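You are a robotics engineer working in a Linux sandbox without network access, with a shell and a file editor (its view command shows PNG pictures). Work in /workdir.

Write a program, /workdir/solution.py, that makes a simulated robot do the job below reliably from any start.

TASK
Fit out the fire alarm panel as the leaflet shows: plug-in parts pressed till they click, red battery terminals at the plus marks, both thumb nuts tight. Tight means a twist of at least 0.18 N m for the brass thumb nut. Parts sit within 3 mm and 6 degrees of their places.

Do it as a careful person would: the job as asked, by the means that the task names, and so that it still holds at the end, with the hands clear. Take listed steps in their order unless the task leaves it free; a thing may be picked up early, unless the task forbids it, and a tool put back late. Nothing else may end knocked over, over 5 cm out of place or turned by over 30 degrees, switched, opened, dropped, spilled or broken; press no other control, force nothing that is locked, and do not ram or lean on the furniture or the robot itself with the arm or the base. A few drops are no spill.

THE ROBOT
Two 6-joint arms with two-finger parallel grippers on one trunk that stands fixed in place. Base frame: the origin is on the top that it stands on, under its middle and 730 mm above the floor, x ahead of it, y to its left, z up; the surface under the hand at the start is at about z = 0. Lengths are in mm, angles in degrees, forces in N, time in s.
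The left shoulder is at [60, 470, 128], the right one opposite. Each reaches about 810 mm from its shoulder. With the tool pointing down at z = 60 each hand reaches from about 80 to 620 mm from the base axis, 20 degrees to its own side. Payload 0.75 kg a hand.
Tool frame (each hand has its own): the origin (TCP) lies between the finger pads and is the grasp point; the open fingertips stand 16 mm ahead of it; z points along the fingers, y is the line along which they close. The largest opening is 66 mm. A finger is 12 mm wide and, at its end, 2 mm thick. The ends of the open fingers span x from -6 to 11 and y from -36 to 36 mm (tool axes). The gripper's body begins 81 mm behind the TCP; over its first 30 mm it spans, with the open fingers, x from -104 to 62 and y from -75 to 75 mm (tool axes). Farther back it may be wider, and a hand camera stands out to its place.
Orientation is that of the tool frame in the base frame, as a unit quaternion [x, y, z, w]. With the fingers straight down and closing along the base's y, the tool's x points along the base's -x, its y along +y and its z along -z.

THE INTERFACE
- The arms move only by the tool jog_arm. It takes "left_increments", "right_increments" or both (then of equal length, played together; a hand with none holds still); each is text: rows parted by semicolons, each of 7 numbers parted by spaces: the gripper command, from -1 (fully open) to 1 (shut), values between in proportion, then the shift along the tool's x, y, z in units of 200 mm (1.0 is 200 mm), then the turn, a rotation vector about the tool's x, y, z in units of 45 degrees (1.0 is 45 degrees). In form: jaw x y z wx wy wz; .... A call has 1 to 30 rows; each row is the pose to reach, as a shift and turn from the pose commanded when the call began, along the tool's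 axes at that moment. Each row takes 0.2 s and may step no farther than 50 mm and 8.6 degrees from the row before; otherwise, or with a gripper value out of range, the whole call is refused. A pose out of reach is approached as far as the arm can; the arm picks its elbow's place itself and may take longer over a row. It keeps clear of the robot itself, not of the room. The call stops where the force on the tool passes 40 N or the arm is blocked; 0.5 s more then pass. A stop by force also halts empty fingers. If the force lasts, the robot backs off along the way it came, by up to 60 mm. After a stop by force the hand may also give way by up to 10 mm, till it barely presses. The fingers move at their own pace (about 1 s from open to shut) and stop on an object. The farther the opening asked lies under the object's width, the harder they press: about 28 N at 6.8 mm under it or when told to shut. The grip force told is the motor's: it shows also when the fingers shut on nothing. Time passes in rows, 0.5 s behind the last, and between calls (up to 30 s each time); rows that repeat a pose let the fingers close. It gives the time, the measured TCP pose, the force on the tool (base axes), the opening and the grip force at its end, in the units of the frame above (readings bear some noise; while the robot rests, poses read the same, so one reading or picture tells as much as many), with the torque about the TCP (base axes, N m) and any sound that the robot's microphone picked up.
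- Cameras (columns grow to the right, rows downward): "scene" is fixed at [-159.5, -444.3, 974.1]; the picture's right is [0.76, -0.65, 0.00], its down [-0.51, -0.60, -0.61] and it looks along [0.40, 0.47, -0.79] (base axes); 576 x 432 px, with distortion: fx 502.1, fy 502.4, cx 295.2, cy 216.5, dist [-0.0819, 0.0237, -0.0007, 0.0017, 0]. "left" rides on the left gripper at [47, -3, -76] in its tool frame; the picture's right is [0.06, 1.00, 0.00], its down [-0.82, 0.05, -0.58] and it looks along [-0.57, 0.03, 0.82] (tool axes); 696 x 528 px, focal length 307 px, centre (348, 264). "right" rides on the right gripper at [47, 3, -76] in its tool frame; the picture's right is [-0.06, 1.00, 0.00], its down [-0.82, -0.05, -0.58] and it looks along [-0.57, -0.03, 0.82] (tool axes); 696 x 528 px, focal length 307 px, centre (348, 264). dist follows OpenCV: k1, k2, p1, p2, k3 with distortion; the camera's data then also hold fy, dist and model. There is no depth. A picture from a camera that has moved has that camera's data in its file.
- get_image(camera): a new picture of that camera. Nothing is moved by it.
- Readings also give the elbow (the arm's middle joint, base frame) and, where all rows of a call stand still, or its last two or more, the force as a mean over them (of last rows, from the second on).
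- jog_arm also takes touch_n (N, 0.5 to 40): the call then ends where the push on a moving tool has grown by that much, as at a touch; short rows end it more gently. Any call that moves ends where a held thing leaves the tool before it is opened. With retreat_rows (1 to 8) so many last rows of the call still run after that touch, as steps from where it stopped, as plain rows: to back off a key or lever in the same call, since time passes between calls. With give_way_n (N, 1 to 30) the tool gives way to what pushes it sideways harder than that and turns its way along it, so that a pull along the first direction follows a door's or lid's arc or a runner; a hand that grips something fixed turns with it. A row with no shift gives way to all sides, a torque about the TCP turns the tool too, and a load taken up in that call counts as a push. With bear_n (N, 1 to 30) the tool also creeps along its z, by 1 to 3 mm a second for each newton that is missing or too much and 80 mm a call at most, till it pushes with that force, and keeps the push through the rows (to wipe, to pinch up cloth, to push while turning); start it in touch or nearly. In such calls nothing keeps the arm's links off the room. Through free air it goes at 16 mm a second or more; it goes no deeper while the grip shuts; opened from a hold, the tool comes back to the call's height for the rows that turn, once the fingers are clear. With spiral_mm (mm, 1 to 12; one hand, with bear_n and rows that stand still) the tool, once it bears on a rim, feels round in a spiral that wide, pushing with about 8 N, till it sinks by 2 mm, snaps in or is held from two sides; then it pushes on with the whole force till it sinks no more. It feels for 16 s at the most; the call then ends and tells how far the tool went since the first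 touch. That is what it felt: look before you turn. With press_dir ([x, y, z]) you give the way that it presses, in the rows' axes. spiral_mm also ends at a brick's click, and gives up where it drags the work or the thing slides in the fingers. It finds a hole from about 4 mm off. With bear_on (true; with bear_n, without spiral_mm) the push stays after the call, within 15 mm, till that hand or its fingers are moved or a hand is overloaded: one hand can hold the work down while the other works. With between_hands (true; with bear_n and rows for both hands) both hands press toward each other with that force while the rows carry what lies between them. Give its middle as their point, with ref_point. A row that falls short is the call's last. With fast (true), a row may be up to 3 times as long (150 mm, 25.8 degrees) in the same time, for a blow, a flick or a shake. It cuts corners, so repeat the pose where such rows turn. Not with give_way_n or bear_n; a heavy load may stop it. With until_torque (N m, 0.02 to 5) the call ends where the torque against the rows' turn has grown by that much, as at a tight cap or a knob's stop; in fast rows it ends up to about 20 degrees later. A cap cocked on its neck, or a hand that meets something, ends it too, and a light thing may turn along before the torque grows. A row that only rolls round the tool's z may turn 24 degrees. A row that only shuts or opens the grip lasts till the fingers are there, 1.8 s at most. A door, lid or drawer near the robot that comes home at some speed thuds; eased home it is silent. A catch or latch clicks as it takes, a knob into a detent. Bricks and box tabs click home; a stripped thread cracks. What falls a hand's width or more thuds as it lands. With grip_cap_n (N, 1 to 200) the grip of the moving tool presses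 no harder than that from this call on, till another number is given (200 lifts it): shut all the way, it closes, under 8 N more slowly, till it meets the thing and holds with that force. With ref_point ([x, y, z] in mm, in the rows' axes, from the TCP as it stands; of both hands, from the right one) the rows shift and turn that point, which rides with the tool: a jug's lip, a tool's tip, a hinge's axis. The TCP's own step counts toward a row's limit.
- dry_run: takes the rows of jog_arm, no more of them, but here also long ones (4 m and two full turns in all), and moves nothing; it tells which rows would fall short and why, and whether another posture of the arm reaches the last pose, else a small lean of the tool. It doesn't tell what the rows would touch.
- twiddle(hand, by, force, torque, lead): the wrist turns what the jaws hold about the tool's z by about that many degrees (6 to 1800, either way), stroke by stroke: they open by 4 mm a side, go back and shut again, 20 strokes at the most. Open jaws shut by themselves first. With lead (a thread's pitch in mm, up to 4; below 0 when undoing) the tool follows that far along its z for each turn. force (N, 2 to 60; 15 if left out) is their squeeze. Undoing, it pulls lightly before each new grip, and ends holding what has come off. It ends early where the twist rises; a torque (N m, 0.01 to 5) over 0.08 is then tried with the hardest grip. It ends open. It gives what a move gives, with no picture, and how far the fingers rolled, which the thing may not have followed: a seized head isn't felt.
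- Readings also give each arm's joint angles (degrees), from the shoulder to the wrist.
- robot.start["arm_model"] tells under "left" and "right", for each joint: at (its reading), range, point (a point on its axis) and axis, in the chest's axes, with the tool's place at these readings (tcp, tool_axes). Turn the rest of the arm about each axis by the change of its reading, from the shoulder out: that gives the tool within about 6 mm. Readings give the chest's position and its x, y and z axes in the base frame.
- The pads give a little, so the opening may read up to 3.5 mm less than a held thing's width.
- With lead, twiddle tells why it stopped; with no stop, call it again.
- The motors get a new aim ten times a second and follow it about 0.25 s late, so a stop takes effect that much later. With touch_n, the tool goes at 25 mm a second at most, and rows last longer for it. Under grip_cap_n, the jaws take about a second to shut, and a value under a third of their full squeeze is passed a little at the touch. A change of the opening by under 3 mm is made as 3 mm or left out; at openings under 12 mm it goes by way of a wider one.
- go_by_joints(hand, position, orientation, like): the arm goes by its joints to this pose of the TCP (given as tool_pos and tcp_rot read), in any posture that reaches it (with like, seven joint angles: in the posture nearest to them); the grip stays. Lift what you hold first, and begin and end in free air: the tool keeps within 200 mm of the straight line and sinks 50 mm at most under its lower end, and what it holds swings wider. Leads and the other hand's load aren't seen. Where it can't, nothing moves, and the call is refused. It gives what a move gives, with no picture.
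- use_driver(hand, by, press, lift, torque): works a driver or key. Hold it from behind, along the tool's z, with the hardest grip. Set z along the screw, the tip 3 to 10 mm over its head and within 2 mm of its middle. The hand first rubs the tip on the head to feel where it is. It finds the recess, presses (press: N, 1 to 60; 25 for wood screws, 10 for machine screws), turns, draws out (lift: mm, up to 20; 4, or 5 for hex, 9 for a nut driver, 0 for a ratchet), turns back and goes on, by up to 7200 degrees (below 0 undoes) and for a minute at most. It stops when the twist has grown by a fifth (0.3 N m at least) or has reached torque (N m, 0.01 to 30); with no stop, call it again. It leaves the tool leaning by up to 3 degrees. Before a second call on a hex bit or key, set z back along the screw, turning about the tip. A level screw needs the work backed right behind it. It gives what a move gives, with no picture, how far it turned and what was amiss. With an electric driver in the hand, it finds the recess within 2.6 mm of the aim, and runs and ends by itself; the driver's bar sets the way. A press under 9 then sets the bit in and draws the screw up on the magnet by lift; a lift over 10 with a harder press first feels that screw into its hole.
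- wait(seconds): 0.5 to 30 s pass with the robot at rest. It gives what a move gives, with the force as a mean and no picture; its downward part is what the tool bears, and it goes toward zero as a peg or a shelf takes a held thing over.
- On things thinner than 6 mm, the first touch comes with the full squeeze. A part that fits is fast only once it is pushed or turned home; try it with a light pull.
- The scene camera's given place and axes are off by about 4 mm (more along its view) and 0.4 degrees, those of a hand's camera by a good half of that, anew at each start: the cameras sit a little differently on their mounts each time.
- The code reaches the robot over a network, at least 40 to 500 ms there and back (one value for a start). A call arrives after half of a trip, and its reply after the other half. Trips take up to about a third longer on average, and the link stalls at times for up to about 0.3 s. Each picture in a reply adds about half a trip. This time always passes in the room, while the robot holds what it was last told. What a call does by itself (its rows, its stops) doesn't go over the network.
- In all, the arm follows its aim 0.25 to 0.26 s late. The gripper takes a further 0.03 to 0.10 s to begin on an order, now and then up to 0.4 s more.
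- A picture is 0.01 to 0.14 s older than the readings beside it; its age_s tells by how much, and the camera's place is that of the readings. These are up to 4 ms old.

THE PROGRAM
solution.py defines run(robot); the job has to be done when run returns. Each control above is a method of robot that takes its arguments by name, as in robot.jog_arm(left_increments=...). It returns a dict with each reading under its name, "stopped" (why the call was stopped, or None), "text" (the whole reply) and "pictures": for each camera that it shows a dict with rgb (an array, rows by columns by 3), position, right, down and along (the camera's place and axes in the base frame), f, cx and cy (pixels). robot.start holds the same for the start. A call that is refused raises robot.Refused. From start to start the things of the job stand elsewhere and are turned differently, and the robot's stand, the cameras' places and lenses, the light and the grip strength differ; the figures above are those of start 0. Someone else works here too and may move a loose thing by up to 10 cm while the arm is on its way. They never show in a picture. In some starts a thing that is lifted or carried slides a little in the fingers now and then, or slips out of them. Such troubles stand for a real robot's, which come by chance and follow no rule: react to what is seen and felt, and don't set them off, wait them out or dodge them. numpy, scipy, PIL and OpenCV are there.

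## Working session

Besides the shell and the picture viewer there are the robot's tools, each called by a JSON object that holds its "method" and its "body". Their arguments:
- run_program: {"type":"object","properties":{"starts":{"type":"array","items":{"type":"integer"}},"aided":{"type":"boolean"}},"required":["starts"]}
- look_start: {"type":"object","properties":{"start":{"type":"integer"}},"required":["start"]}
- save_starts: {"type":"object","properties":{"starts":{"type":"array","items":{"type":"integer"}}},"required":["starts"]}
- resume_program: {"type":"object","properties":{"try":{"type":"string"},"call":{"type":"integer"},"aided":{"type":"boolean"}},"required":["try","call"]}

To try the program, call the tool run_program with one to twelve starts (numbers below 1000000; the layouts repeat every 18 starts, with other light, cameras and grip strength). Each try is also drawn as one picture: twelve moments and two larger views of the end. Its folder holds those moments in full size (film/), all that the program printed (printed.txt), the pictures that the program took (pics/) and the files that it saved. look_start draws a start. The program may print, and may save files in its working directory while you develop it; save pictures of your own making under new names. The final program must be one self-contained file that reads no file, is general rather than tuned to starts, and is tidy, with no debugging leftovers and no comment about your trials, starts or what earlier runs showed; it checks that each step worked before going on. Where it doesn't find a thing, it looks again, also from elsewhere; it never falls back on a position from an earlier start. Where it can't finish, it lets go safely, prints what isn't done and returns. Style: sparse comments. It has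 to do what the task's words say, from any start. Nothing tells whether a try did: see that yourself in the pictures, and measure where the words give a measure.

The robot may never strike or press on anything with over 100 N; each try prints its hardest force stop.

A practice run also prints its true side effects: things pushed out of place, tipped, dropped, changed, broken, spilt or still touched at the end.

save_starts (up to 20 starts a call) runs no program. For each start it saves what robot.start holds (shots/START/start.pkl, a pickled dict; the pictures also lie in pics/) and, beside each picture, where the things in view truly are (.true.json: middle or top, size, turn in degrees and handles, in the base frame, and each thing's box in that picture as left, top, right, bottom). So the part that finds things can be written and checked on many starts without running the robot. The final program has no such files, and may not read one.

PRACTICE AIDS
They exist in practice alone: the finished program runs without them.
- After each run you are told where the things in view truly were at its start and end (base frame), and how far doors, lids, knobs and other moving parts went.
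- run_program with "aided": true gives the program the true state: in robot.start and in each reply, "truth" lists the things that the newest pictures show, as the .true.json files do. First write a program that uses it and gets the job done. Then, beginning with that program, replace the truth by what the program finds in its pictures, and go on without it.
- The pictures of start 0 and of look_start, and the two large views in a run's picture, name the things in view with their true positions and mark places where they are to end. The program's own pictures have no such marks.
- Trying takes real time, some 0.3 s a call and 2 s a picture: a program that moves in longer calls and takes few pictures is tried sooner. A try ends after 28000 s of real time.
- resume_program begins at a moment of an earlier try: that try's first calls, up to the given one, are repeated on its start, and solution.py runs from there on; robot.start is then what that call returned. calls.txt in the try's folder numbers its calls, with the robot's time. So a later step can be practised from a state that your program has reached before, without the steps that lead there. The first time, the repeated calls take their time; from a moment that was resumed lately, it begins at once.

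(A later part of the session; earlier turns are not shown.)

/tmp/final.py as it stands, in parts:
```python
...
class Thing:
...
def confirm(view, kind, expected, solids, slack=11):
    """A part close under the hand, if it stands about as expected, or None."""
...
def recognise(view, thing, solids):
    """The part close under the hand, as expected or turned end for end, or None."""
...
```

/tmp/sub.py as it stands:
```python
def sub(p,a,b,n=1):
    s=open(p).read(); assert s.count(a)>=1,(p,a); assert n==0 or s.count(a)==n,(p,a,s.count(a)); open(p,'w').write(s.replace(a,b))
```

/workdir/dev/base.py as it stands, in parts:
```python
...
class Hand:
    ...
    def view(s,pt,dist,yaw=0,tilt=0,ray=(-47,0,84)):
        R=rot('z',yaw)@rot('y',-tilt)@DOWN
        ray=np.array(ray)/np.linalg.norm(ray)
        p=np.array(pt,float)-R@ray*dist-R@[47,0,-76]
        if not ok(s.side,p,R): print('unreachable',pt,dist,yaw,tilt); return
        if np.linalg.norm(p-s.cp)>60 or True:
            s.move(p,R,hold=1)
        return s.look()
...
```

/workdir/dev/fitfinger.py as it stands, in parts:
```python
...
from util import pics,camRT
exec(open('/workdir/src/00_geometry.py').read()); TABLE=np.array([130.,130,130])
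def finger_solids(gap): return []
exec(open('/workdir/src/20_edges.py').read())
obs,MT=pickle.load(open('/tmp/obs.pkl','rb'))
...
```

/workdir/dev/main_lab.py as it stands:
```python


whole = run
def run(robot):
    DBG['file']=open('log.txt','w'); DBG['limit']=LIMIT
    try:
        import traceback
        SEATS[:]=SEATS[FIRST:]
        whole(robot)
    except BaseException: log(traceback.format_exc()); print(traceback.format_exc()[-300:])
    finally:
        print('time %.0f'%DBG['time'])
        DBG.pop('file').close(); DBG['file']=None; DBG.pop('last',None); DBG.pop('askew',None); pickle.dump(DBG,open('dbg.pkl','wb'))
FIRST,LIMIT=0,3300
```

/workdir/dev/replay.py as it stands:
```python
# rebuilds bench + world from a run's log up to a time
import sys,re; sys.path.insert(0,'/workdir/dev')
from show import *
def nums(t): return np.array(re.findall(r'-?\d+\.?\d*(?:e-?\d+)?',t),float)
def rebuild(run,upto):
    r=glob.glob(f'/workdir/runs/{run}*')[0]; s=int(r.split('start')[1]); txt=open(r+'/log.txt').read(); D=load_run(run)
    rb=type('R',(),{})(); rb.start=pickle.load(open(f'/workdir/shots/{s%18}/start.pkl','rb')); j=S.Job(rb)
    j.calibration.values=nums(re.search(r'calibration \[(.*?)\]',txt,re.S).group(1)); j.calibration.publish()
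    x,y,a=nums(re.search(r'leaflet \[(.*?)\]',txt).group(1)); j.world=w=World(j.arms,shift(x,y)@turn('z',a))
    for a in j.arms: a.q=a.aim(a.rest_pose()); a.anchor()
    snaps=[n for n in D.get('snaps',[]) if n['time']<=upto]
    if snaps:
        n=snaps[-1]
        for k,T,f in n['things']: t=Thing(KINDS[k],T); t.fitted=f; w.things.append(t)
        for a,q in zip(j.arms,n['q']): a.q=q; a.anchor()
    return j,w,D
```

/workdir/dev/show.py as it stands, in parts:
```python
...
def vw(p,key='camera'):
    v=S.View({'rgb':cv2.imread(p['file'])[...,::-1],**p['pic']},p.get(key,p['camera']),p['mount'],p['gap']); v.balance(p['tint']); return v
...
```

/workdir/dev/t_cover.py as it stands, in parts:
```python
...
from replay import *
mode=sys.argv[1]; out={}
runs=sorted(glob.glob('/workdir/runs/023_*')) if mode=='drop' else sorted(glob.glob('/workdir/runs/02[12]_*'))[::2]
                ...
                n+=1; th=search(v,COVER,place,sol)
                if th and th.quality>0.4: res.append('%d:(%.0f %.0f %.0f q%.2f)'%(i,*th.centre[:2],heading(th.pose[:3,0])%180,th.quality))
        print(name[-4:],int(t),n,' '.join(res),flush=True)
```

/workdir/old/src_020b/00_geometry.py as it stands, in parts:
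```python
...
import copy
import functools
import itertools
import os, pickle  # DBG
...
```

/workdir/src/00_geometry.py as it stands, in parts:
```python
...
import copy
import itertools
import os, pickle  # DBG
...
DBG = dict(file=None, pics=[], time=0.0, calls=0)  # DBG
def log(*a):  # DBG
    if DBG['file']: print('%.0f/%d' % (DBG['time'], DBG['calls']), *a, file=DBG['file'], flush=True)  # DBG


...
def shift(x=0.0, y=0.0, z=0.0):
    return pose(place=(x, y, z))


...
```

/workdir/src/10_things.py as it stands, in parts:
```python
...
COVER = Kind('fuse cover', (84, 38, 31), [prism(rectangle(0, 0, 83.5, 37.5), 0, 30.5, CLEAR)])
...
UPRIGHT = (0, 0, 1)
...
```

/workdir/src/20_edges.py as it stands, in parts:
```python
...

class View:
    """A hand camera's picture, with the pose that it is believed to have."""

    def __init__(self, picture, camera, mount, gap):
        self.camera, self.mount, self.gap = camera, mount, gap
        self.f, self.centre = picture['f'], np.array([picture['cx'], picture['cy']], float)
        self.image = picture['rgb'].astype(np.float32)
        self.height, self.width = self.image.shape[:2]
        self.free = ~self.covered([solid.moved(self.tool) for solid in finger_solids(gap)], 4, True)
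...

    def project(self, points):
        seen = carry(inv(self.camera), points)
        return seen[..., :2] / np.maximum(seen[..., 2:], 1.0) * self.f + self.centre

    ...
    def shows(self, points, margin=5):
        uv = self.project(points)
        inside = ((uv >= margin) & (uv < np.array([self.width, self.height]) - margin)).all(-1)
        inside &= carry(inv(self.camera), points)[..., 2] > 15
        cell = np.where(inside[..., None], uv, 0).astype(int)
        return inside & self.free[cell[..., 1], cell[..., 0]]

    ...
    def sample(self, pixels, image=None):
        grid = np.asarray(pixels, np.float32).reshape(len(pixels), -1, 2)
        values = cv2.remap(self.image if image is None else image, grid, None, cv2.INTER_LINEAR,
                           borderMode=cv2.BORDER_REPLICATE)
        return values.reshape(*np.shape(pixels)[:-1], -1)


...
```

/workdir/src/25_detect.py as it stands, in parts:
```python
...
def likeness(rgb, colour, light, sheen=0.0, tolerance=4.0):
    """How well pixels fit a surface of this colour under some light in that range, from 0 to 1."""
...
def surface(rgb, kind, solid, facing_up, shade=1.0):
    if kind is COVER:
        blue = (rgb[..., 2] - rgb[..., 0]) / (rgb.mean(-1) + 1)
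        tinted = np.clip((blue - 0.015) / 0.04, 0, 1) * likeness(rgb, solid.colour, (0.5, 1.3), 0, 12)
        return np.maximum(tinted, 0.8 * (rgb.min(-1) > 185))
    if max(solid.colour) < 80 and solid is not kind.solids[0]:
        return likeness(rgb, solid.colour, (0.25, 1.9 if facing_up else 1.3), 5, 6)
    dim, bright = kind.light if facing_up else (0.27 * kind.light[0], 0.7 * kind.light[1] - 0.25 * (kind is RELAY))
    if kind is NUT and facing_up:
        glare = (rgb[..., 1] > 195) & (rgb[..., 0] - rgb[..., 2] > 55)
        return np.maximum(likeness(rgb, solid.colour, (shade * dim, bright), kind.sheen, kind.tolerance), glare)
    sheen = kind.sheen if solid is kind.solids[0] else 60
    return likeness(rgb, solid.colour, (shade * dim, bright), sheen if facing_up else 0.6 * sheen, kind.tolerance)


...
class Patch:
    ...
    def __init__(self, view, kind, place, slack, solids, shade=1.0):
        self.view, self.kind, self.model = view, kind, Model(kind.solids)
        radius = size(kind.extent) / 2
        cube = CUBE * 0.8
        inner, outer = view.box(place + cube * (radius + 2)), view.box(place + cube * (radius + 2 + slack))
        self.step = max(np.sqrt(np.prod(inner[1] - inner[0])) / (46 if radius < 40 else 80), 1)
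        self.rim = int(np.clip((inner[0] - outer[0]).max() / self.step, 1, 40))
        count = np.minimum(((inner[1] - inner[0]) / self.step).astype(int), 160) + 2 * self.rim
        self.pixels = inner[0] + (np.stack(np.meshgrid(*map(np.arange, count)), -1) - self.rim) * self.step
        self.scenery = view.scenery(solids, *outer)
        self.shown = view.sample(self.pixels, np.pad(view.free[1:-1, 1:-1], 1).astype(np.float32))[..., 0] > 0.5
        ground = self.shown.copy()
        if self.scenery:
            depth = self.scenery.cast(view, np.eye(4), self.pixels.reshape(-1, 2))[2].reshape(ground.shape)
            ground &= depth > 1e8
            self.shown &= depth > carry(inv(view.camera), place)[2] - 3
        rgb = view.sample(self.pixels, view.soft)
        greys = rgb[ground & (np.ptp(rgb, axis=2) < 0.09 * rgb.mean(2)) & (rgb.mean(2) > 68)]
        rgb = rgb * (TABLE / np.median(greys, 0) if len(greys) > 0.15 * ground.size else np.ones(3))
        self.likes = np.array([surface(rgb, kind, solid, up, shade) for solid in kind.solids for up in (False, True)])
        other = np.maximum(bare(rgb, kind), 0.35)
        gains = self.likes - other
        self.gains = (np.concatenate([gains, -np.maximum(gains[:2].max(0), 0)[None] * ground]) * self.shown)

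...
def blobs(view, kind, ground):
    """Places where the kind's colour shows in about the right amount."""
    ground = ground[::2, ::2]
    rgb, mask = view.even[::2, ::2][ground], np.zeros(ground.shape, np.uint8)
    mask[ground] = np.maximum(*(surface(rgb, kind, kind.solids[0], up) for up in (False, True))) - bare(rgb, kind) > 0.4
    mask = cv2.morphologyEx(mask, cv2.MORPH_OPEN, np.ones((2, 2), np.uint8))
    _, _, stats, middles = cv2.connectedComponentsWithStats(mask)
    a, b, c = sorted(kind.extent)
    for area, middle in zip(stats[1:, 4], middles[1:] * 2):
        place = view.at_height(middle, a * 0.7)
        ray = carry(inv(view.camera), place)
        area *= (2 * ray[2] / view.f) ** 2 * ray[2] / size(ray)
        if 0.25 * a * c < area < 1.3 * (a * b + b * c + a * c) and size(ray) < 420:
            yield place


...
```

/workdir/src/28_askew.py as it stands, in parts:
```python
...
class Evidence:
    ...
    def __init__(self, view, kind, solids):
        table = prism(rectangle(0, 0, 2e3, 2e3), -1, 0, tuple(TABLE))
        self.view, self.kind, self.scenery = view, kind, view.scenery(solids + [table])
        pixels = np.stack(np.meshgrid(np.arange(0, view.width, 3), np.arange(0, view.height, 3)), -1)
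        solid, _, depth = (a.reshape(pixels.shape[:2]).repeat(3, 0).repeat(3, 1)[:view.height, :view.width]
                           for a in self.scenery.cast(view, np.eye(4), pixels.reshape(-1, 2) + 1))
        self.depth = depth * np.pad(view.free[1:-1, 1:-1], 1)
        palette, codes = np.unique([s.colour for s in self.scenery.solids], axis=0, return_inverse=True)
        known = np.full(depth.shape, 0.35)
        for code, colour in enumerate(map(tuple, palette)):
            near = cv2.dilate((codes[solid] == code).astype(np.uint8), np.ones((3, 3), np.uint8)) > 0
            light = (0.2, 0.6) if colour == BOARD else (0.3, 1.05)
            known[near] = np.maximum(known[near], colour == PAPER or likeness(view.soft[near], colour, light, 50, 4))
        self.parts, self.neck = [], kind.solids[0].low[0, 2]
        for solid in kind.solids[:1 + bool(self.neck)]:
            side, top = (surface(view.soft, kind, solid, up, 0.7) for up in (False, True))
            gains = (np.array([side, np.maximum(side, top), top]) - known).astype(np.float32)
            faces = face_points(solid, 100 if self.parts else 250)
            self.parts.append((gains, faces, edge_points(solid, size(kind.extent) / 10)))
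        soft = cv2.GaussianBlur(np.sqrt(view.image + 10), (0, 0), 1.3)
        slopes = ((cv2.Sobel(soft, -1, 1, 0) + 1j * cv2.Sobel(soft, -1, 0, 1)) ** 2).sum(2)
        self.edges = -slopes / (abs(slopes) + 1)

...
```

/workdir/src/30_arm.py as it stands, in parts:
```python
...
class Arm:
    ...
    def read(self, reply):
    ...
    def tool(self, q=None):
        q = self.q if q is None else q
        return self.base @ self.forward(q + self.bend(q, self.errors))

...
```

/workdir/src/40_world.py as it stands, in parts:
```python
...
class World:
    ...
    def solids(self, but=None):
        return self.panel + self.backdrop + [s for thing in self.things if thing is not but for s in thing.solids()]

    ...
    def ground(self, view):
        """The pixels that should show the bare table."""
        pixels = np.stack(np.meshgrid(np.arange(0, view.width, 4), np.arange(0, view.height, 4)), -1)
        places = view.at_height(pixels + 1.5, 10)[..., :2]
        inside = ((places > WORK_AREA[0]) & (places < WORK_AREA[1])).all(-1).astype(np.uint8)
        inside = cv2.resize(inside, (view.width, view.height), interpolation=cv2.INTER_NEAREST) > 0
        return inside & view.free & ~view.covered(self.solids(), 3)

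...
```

```bash
cd /workdir; export OMP_NUM_THREADS=1 OPENBLAS_NUM_THREADS=1; head -16 src/00_geometry.py; sed -n 1,20p src/20_edges.py; python3 - <<'E'
import sys; sys.path.insert(0,'dev')
from sub import sub
sub('src/20_edges.py','''    def project(self, points):
''','''    @functools.cached_property
    def tinged(self):
        """The picture with the table's own blue taken out, so that the faint blue of clear plastic shows."""
        image = cv2.GaussianBlur(self.even, (0, 0), 1.3)
        small = cv2.resize(image, None, fx=0.125, fy=0.125, interpolation=cv2.INTER_AREA)
        blue, usual = blueness(small), 0
        grey = (np.ptp(small, axis=2) < 0.05 * small.mean(2)) & (small.mean(2) > 70) & (blue > -0.025)
        for _ in range(3):
            weight = np.float32(grey & (blue < usual + 0.008))
            usual = cv2.GaussianBlur(blue * weight, (0, 0), 6) / (cv2.GaussianBlur(weight, (0, 0), 6) + 0.01)
        image[..., 2] -= cv2.resize(usual, (self.width, self.height)) * image.mean(2)
        return image

    def project(self, points):
''')
sub('src/20_edges.py','class View:','''def blueness(rgb):
    return (rgb[..., 2] - rgb[..., 0]) / (rgb.mean(-1) + 1)


class View:''')
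sub('src/00_geometry.py','import itertools','import functools\nimport itertools')
sub('src/25_detect.py','''        blue = (rgb[..., 2] - rgb[..., 0]) / (rgb.mean(-1) + 1)
        tinted = np.clip((blue - 0.015) / 0.04, 0, 1) * likeness(rgb, solid.colour, (0.5, 1.3), 0, 12)
''','''        tinted = np.clip((blueness(rgb) - 0.006) / 0.018, 0, 1) * likeness(rgb, solid.colour, (0.5, 1.3), 0, 12)
''')
sub('src/25_detect.py','''        self.likes = np.array([surface(rgb''','''        if kind is COVER:
            rgb = view.sample(self.pixels, view.tinged)
        self.likes = np.array([surface(rgb''')
sub('src/25_detect.py','''    rgb, mask = view.even[::2, ::2][ground], np.zeros(ground.shape, np.uint8)
''','''    rgb, mask = (view.tinged if kind is COVER else view.even)[::2, ::2][ground], np.zeros(ground.shape, np.uint8)
''')
sub('src/28_askew.py','''(surface(view.soft, kind, solid, up, 0.7) for up in (False, True))''','''(surface(view.tinged if kind is COVER else view.soft, kind, solid, up, 0.7) for up in (0, 1))''')
E
dev/build.sh dev/main_lab.py; (python3 dev/t_cover.py drop > /tmp/drop1.txt 2>&1 &  python3 dev/t_cover.py norm > /tmp/norm1.txt 2>&1; wait); cat /tmp/drop1.txt /tmp/norm1.txt | cut -c1-170
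```

```text
"""Fits out the fire alarm panel. Lengths in mm, angles in degrees, poses as 4x4 matrices."""
import collections
import copy
import itertools
import os, pickle  # DBG

import cv2
import numpy as np
from scipy.spatial.transform import Rotation

np.set_printoptions(suppress=True, linewidth=200, precision=2)  # DBG
DBG = dict(file=None, pics=[], time=0.0, calls=0)  # DBG
def log(*a):  # DBG
    if DBG['file']: print('%.0f/%d' % (DBG['time'], DBG['calls']), *a, file=DBG['file'], flush=True)  # DBG


# ---------------------------------------------------------------- fitting models to pictures

class View:
    """A hand camera's picture, with the pose that it is believed to have."""

    def __init__(self, picture, camera, mount, gap):
        self.camera, self.mount, self.gap = camera, mount, gap
        self.f, self.centre = picture['f'], np.array([picture['cx'], picture['cy']], float)
        self.image = picture['rgb'].astype(np.float32)
        self.height, self.width = self.image.shape[:2]
        self.free = ~self.covered([solid.moved(self.tool) for solid in finger_solids(gap)], 4, True)

    @property
    def tool(self):
        return self.camera @ inv(self.mount)

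    @property
    def eye(self):
        return self.camera[:3, 3]

1818 779 4 76:(-248 -163 61 q0.75)
1818 804 4 81:(-160 -28 3 q0.56)
1818 942 3 96:(-131 28 70 q0.48) 97:(-134 33 72 q0.50)
1818 1174 4 126:(-134 30 73 q0.50) 126:(-134 30 73 q0.43)
1819 711 3 58:(-284 -148 109 q0.88) 60:(-284 -148 108 q0.56)
1819 803 3 66:(-195 69 73 q0.62) 67:(-195 70 73 q0.76)
1819 931 3 82:(-205 15 123 q0.78) 83:(-205 15 123 q0.60)
1820 743 3 60:(-167 -41 4 q0.66)
1820 801 3 
1820 1056 1 
1820 1260 3 99:(-198 66 160 q0.45)
1821 728 3 69:(-249 60 104 q0.70)
1821 748 3 73:(-197 73 118 q0.62)
1821 946 3 
1821 1131 3 108:(-153 78 107 q0.49)
1822 716 4 56:(-165 49 50 q0.46) 58:(-165 48 50 q0.60)
1822 829 3 69:(-209 103 102 q0.71)
1822 853 4 72:(-218 87 122 q0.75)
1822 879 3 75:(-251 54 133 q0.43) 76:(-254 53 134 q0.53)
1823 807 1 67:(-271 -107 138 q0.75)
1823 830 2 70:(-227 -55 139 q0.67)
1823 966 4 83:(-145 22 122 q0.63)
1823 987 3 86:(-146 25 122 q0.60)
1824 1171 2 92:(-127 -148 98 q0.43)
1824 1306 3 106:(-259 -158 88 q0.48)
1825 973 0 
1825 1072 3 96:(-74 211 144 q0.78) 97:(-72 209 144 q0.54)
1825 1101 3 
1825 1689 2 
1826 1305 3 97:(-174 79 165 q0.49)
1826 1449 3 110:(-262 207 115 q0.62) 111:(-263 207 115 q0.76)
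1827 764 3 64:(-293 95 137 q0.48)
1827 1217 3 107:(-227 131 171 q0.56) 108:(-225 131 171 q0.48) 109:(-225 130 171 q0.55)
1827 1469 3 138:(-124 101 91 q0.54)
1854 0 3 14:(-208 -277 39 q0.50)
1856 0 2 8:(-276 -128 63 q0.48) 9:(-274 -129 63 q0.94)
1858 0 1 8:(151 -250 163 q0.51)
1860 0 3 
1862 0 5 8:(-164 -183 18 q0.90)
1864 0 3 8:(-230 -161 58 q0.92) 9:(-234 -162 58 q0.95)
1866 0 4 7:(9 -350 70 q0.73) 10:(9 -350 70 q0.57) 12:(7 -350 71 q0.59)
1868 0 2 8:(-253 -143 125 q0.64) 9:(-254 -144 125 q0.83)
1870 0 1 
1872 0 3 14:(-207 -276 38 q0.53)
1874 0 3 9:(-275 -128 63 q0.93) 14:(-275 -130 63 q0.78)
1876 0 2 8:(151 -251 163 q0.51) 13:(153 -252 163 q0.69)
```

```bash
cd /workdir; export OMP_NUM_THREADS=1 OPENBLAS_NUM_THREADS=1; cat > dev/t_cover2.py <<'E'
# cover hover pictures: recognise() with the present code, against the logged result
import sys,time; sys.path.insert(0,'/workdir/dev')
from replay import *
for r in sorted(glob.glob('/workdir/runs/'+sys.argv[1])):
    name=r.split('/')[-1]; L=open(r+'/log.txt').read().split('\n'); res=[]; t=None
    for l in L:
        if ' PLAN ' in l: t=float(l.split('/')[0]) if 'PLAN fuse cover' in l else None
        elif t and ' hover ' in l and len(res)<7:
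            j,w,D=rebuild(name,t+0.6); i=int(l.split()[2]); v=vw(D['pics'][i]); th=[x for x in w.things if x.kind is COVER][0]
            s=recognise(v,th,w.solids(th)); c=S.DBG['conf']
            away=Thing(COVER,shift(*(v.tool[:3,1]*[1,1,0]*-22+v.tool[:3,0]*[1,1,0]*-100))@th.pose); f=confirm(v,COVER,away.pose,w.solids(th)); d=S.DBG['conf']
            res.append('%d%s %s>%s (%.2f %.2f)%s'%(i,'' if th.up==UPRIGHT else 's',l.split()[3],s and '%.2f'%s.quality,c[0],c[2],' FALSE %.2f %.2f'%(d[0],d[2]) if f else '')); t=None
    print(name[-4:],' | '.join(res),flush=True)
E
(python3 dev/t_cover2.py '023_*' > /tmp/h1.txt 2>&1 & python3 dev/t_cover2.py '02[12]_*' > /tmp/h2.txt 2>&1; wait); cat /tmp/h1.txt | cut -c1-260; cat /tmp/h2.txt | tr '\n' ';'
```

```text
1818 72 0.42>0.62 (0.76 0.82) | 74 0.53>0.56 (0.74 0.76) | 77 0.46>0.66 (0.79 0.83) | 94 0.42>0.42 (0.76 0.46) FALSE 0.46 0.05 | 124 0.40>0.40 (0.73 0.28) | 136 0.42>0.42 (0.76 0.32) | 143 0.37>0.37 (0.67 0.31)
1819 56 0.27>0.39 (0.50 0.79) | 61 0.33>0.47 (0.60 0.78) | 63 0.33>0.50 (0.61 0.82) | 79 0.28>0.28 (0.52 0.29) | 92 None>0.18 (0.32 0.47)
1820 56 0.30>0.41 (0.49 0.85) | 61 0.42>0.56 (0.77 0.72) | 74s 0.73>0.72 (0.75 0.93) | 76s 0.61>0.67 (0.72 0.93) | 78 0.38>0.53 (0.69 0.76) | 80 0.16>0.18 (0.29 0.61) | 93s 0.49>0.56 (0.56 0.92)
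1821 67 0.44>0.53 (0.64 0.83) | 70 0.50>0.60 (0.70 0.86) | 74 0.13>0.18 (0.25 0.74) | 75 None>0.15 (0.21 0.71) | 84s 0.73>0.78 (0.84 0.94) | 86s 0.54>0.61 (0.73 0.80) | 88 0.26>0.29 (0.47 0.63)
1822 52 0.41>0.64 (0.74 0.87) | 54 0.32>0.46 (0.58 0.80) | 67 0.32>0.49 (0.58 0.85) | 70 0.38>0.38 (0.70 0.52) | 73 0.35>0.41 (0.63 0.65) | 86 0.27>0.28 (0.49 0.56) | 93 0.26>0.30 (0.47 0.63)
1823 62 0.35>0.47 (0.51 0.92) | 64 0.31>0.48 (0.56 0.85) | 65 0.38>0.54 (0.64 0.85) | 68 0.37>0.57 (0.67 0.85) | 81 0.32>0.34 (0.59 0.57) | 84 0.39>0.52 (0.70 0.73) | 87 0.34>0.49 (0.62 0.79)
1824 88 0.34>0.52 (0.62 0.84) | 90 0.39>0.48 (0.54 0.89) | 103 0.52>0.68 (0.76 0.89)
1825 79 0.70>0.73 (0.81 0.91) | 81 0.45>0.51 (0.61 0.83) | 94 0.43>0.61 (0.73 0.84) | 98 0.45>0.63 (0.82 0.77) | 124 None>None (0.02 0.53) | 133s 0.69>0.69 (0.74 0.93) | 134s 0.74>0.74 (0.79 0.93)
1826 92 0.37>0.56 (0.67 0.83) | 94 0.44>0.64 (0.81 0.79) | 107 0.27>0.27 (0.49 0.24)
1827 59 0.41>0.63 (0.75 0.84) | 61 0.39>0.55 (0.71 0.78) | 65 None>None (0.14 0.77) | 74s 0.65>0.66 (0.78 0.87) | 75s None>None (0.11 0.01) | 77 0.12>0.17 (0.22 0.77) | 78 0.18>0.26 (0.33 0.77)
1854 93 0.44>0.70 (0.80 0.88) | 95 0.53>0.59 (0.74 0.81) | 96 0.49>0.67 (0.79 0.85);1855 98 0.37>0.45 (0.55 0.81);1856 91 0.32>0.42 (0.58 0.73);1857 103 0.40>0.60 (0.73 0.82);1858 101 0.47>0.71 (0.86 0.83) | 103 0.36>0.40 (0.65 0.61);1859 101 0.57>0.64 (0.72 0.88) | 103 0.28>0.44 (0.52 0.86);1860 112 0.47>0.73 (0.85 0.86) | 114 0.48>0.68 (0.80 0.85);1861 112 0.46>0.70 (0.84 0.83) | 114 0.42>0.61 (0.77 0.79);1862 99 0.39>0.62 (0.70 0.88) | 101 0.59>0.70 (0.83 0.85);1863 100 0.40>0.61 (0.73 0.82) | 102 0.40>0.52 (0.62 0.85);1864 98 0.65>0.64 (0.72 0.89) | 100 0.38>0.59 (0.68 0.86);1865 110 0.41>0.63 (0.74 0.85) | 111 0.42>0.61 (0.76 0.81) | 113 0.38>0.52 (0.70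 0.74);1866 102 0.40>0.42 (0.49 0.86) | 104 0.55>0.66 (0.75 0.88);1867 104 0.36>0.55 (0.65 0.85) | 106 0.51>0.67 (0.75 0.88);1868 93 0.27>0.36 (0.49 0.74);1869 96 0.56>0.62 (0.71 0.86) | 98 0.34>0.50 (0.61 0.82);1870 107 0.71>0.72 (0.84 0.86);1871 104 0.27>0.43 (0.49 0.87);1872 92 0.48>0.73 (0.87 0.85) | 94 0.52>0.62 (0.79 0.78);1873 100 0.34>0.47 (0.59 0.80);1874 94 0.43>0.50 (0.60 0.84);1875 100 0.39>0.56 (0.72 0.79);1876 ;1877 136 0.69>0.71 (0.82 0.86) | 138 0.35>0.53 (0.63 0.84);
```

```bash
cd /workdir; export OMP_NUM_THREADS=1 OPENBLAS_NUM_THREADS=1; sed 's/^mode=sys.argv\[1\]/_r=S.rests_of; S.rests_of=lambda k: [(UPRIGHT,180),((0,1,0),180),((1,0,0),180)] if k is COVER else _r(k)\nmode=sys.argv[1]/; s/q%.2f)/q%.2f%s)/; s/,th.quality))/,th.quality,"" if th.up==UPRIGHT else " SIDE" if th.up[1] else " END"))/' dev/t_cover.py > /tmp/t_cover_side.py; (python3 /tmp/t_cover_side.py drop > /tmp/drop2.txt 2>&1 &  python3 /tmp/t_cover_side.py norm > /tmp/norm2.txt 2>&1; wait); cat /tmp/drop2.txt /tmp/norm2.txt | grep "SIDE\|END\|rror" | cut -c1-170
```

```text
1818 804 4 80:(-158 -24 2 q0.45 SIDE) 80:(-165 -24 2 q0.47 SIDE) 81:(-160 -28 3 q0.58)
1819 711 3 58:(-284 -148 108 q0.70) 59:(-285 -147 108 q0.42 SIDE) 60:(-284 -148 108 q0.55)
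1820 1260 3 99:(-194 66 160 q0.56 SIDE)
1821 748 3 72:(-198 73 118 q0.76 SIDE) 73:(-199 74 118 q0.68 SIDE)
1821 1131 3 108:(-154 78 107 q0.64 SIDE)
1825 1072 3 96:(-74 211 144 q0.79) 97:(-72 209 144 q0.53) 98:(-75 209 144 q0.43 SIDE)
1827 764 3 63:(-290 94 136 q0.47 SIDE) 64:(-290 95 137 q0.84 SIDE)
1827 1469 3 137:(-126 105 91 q0.48 SIDE) 138:(-124 101 91 q0.54)
1860 0 3 16:(138 -321 53 q0.63 SIDE)
```

```bash
cd /workdir; sed -n '/^1250.*gap/,/does not go/p' runs/023_start1818/log.txt | grep -v "way [0-9]\|panel" | cut -c1-130 | head -34; for s in 1818 1821 1822; do grep -B1 "AGAIN fuse cover" runs/023_start$s/log.txt | grep -v "AGAIN\|--" | awk '{printf "%s:%s ", $2, $0}' | sed 's/[0-9]*\/[0-9]* *//g' | grep -o "[A-Za-z]*: *[A-Za-z]* *[0-9]* *\[[^]]*\]" | sed 's/.*\[//' | awk '{printf "%s ", $3}'; echo; done; grep -B3 "AGAIN fuse cover" runs/02[12]_*/log.txt runs/01[78]_*/log.txt | grep "SPIRAL\|press 33" | cut -c1-120
```

```text
1250/504    gap 36.8 38.0
1251/506    in hand 137 0.59 [-0.41 -0.42  1.76  0.37 -2.77  0.42] 0.78
1260/509    in hand 138 0.61 [-0.67 -0.41 -0.96  0.35 -2.09  0.48] 0.85
1263/510       settle [ -1.     0.81 -12.07   0.62   0.65   0.56]
1263/510    above [ 1.23 -1.02 20.55 -0.62 -0.65 -0.56] [-3.49  5.31 22.  ]
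1265/511    bears [-0.36  0.07 20.72 -0.29  0.1   0.34] [-1.7  2.1  6.6] 
1282/512    TEXT ['the left tool went since the first touch: [-0.1, -0.9, -0.1]']
1282/512    SPIRAL [-0.17 -0.8  20.71 -0.11 -0.05 -0.13] [ 1.  -0.4  9.4] 
1282/512    AGAIN fuse cover
1285/516    in hand 139 0.55 [ -1.41   0.39  -2.62   0.18 -11.25   0.01] 0.79
1288/517       settle [ -2.25  -0.15 -13.52   0.69   0.61   0.67]
1288/517    above [ 2.47 -0.07 21.99 -0.69 -0.61 -0.67] [-2.09  3.2  21.8 ]
1290/518    bears [ 0.71  0.84 22.27 -0.4  -0.22  0.37] [-0.4  0.7  6.2] 
1307/519    TEXT ['the left tool went since the first touch: [1.1, -1.5, 0.0]']
1307/519    SPIRAL [ 1.46 -0.48 22.24  0.07  0.15  0.09] [-0.1  1.5  7.4] 
1307/519    AGAIN fuse cover
1310/523    in hand 140 0.80 [  0.26   0.53  -7.78  -0.26 -10.45   0.3 ] 0.81
1313/524       settle [  0.37   2.38 -18.59   0.74   0.74   0.93]
1313/524    above [-0.16 -2.55 27.06 -0.74 -0.74 -0.93] [-7.19  7.01 31.7 ]
1315/525    bears [-0.92 -1.47 27.35 -0.36 -0.16 -0.18] [-1.   0.8  4.1] 
1332/526    TEXT ['the left tool went since the first touch: [0.2, -1.2, -0.2]']
1332/526    SPIRAL [-0.79 -2.81 27.32 -0.15 -0.25  0.76] [0.3 0.7 9.8] 
1332/526    AGAIN fuse cover
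1335/530    in hand 141 0.79 [ -3.7   -0.07  -1.8   -0.14 -11.01   0.36] 0.81
1338/531       settle [ -0.53   1.4  -11.67   0.32   0.62   0.41]
1338/531    above [ 0.75 -1.51 20.16 -0.32 -0.62 -0.41] [-3.2   1.81 20.7 ]
1340/532    bears [-0.6   0.17 20.65 -0.12 -0.04  0.14] [-2.4  2.4  4.6] 
1356/533    TEXT ['the left tool went since the first touch: [0.4, -0.8, 0.0]']
1356/533    SPIRAL [-0.15 -0.49 20.5   0.3   0.14 -0.11] [-0.6  0.   5.8] 
1356/533    AGAIN fuse cover
1359/536 TROUBLE the fuse cover does not go into its place
20.71 22.24 27.32 20.5 23.5 22.89 23.15 22.6 -1.69 7.43 -6.77 1.61 24.9 26.73 27.11 22.22 22.79 22.46 23.72 22.59 
21.57 27.57 20.44 26.79 26.62 26.56 28.03 25. 23.63 27.22 22.64 24.58 
20.8 24.95 20.42 15.32 23.37 23.47 24.43 23.75 26.82 26.81 17.09 26.58 25.76 24.91 19.1 24.9 26.65 26.59 26.39 27.1 18.21 23.63 27.02 26.71 26.95 26.95 26.76 26.64 18.75 16.18 15.1 18.99 20.74 
runs/021_start1862/log.txt-1686/638    press 33 [2.71 0.03 2.61 0.15 0.53 0.78] [ 2.23 -2.78 32.  ] 
runs/022_start1869/log.txt-1279/602    SPIRAL [ 3.44 -0.62  4.3   0.27  0.47  1.1 ] [-2.75  4.03  5.2 ] 
runs/022_start1871/log.txt-1484/636    SPIRAL [ 0.44  0.75  6.04  1.13 -0.48 -0.11] [-2.84 -6.18 -0.3 ] 
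runs/022_start1871/log.txt-1519/651    press 33 [ 0.36  4.34  1.58 -1.14  0.43  0.07] [-2.95 -7.58 27.6 ] 
runs/022_start1871/log.txt-1548/659    SPIRAL [ 0.02  0.53  6.11 -0.19  0.06  0.61] [ 4.77 10.57  6.  ] 
runs/017_start1824/log.txt-1573/662    SPIRAL [-1.76 -0.02  4.49  0.13  0.1   0.83] [-0.73  1.79 11.1 ] 
runs/018_start1834/log.txt-1202/573    press 33 [-0.39  1.28  0.31  0.07  0.28  0.16] [ 0.1  0.1 30.9] 
```

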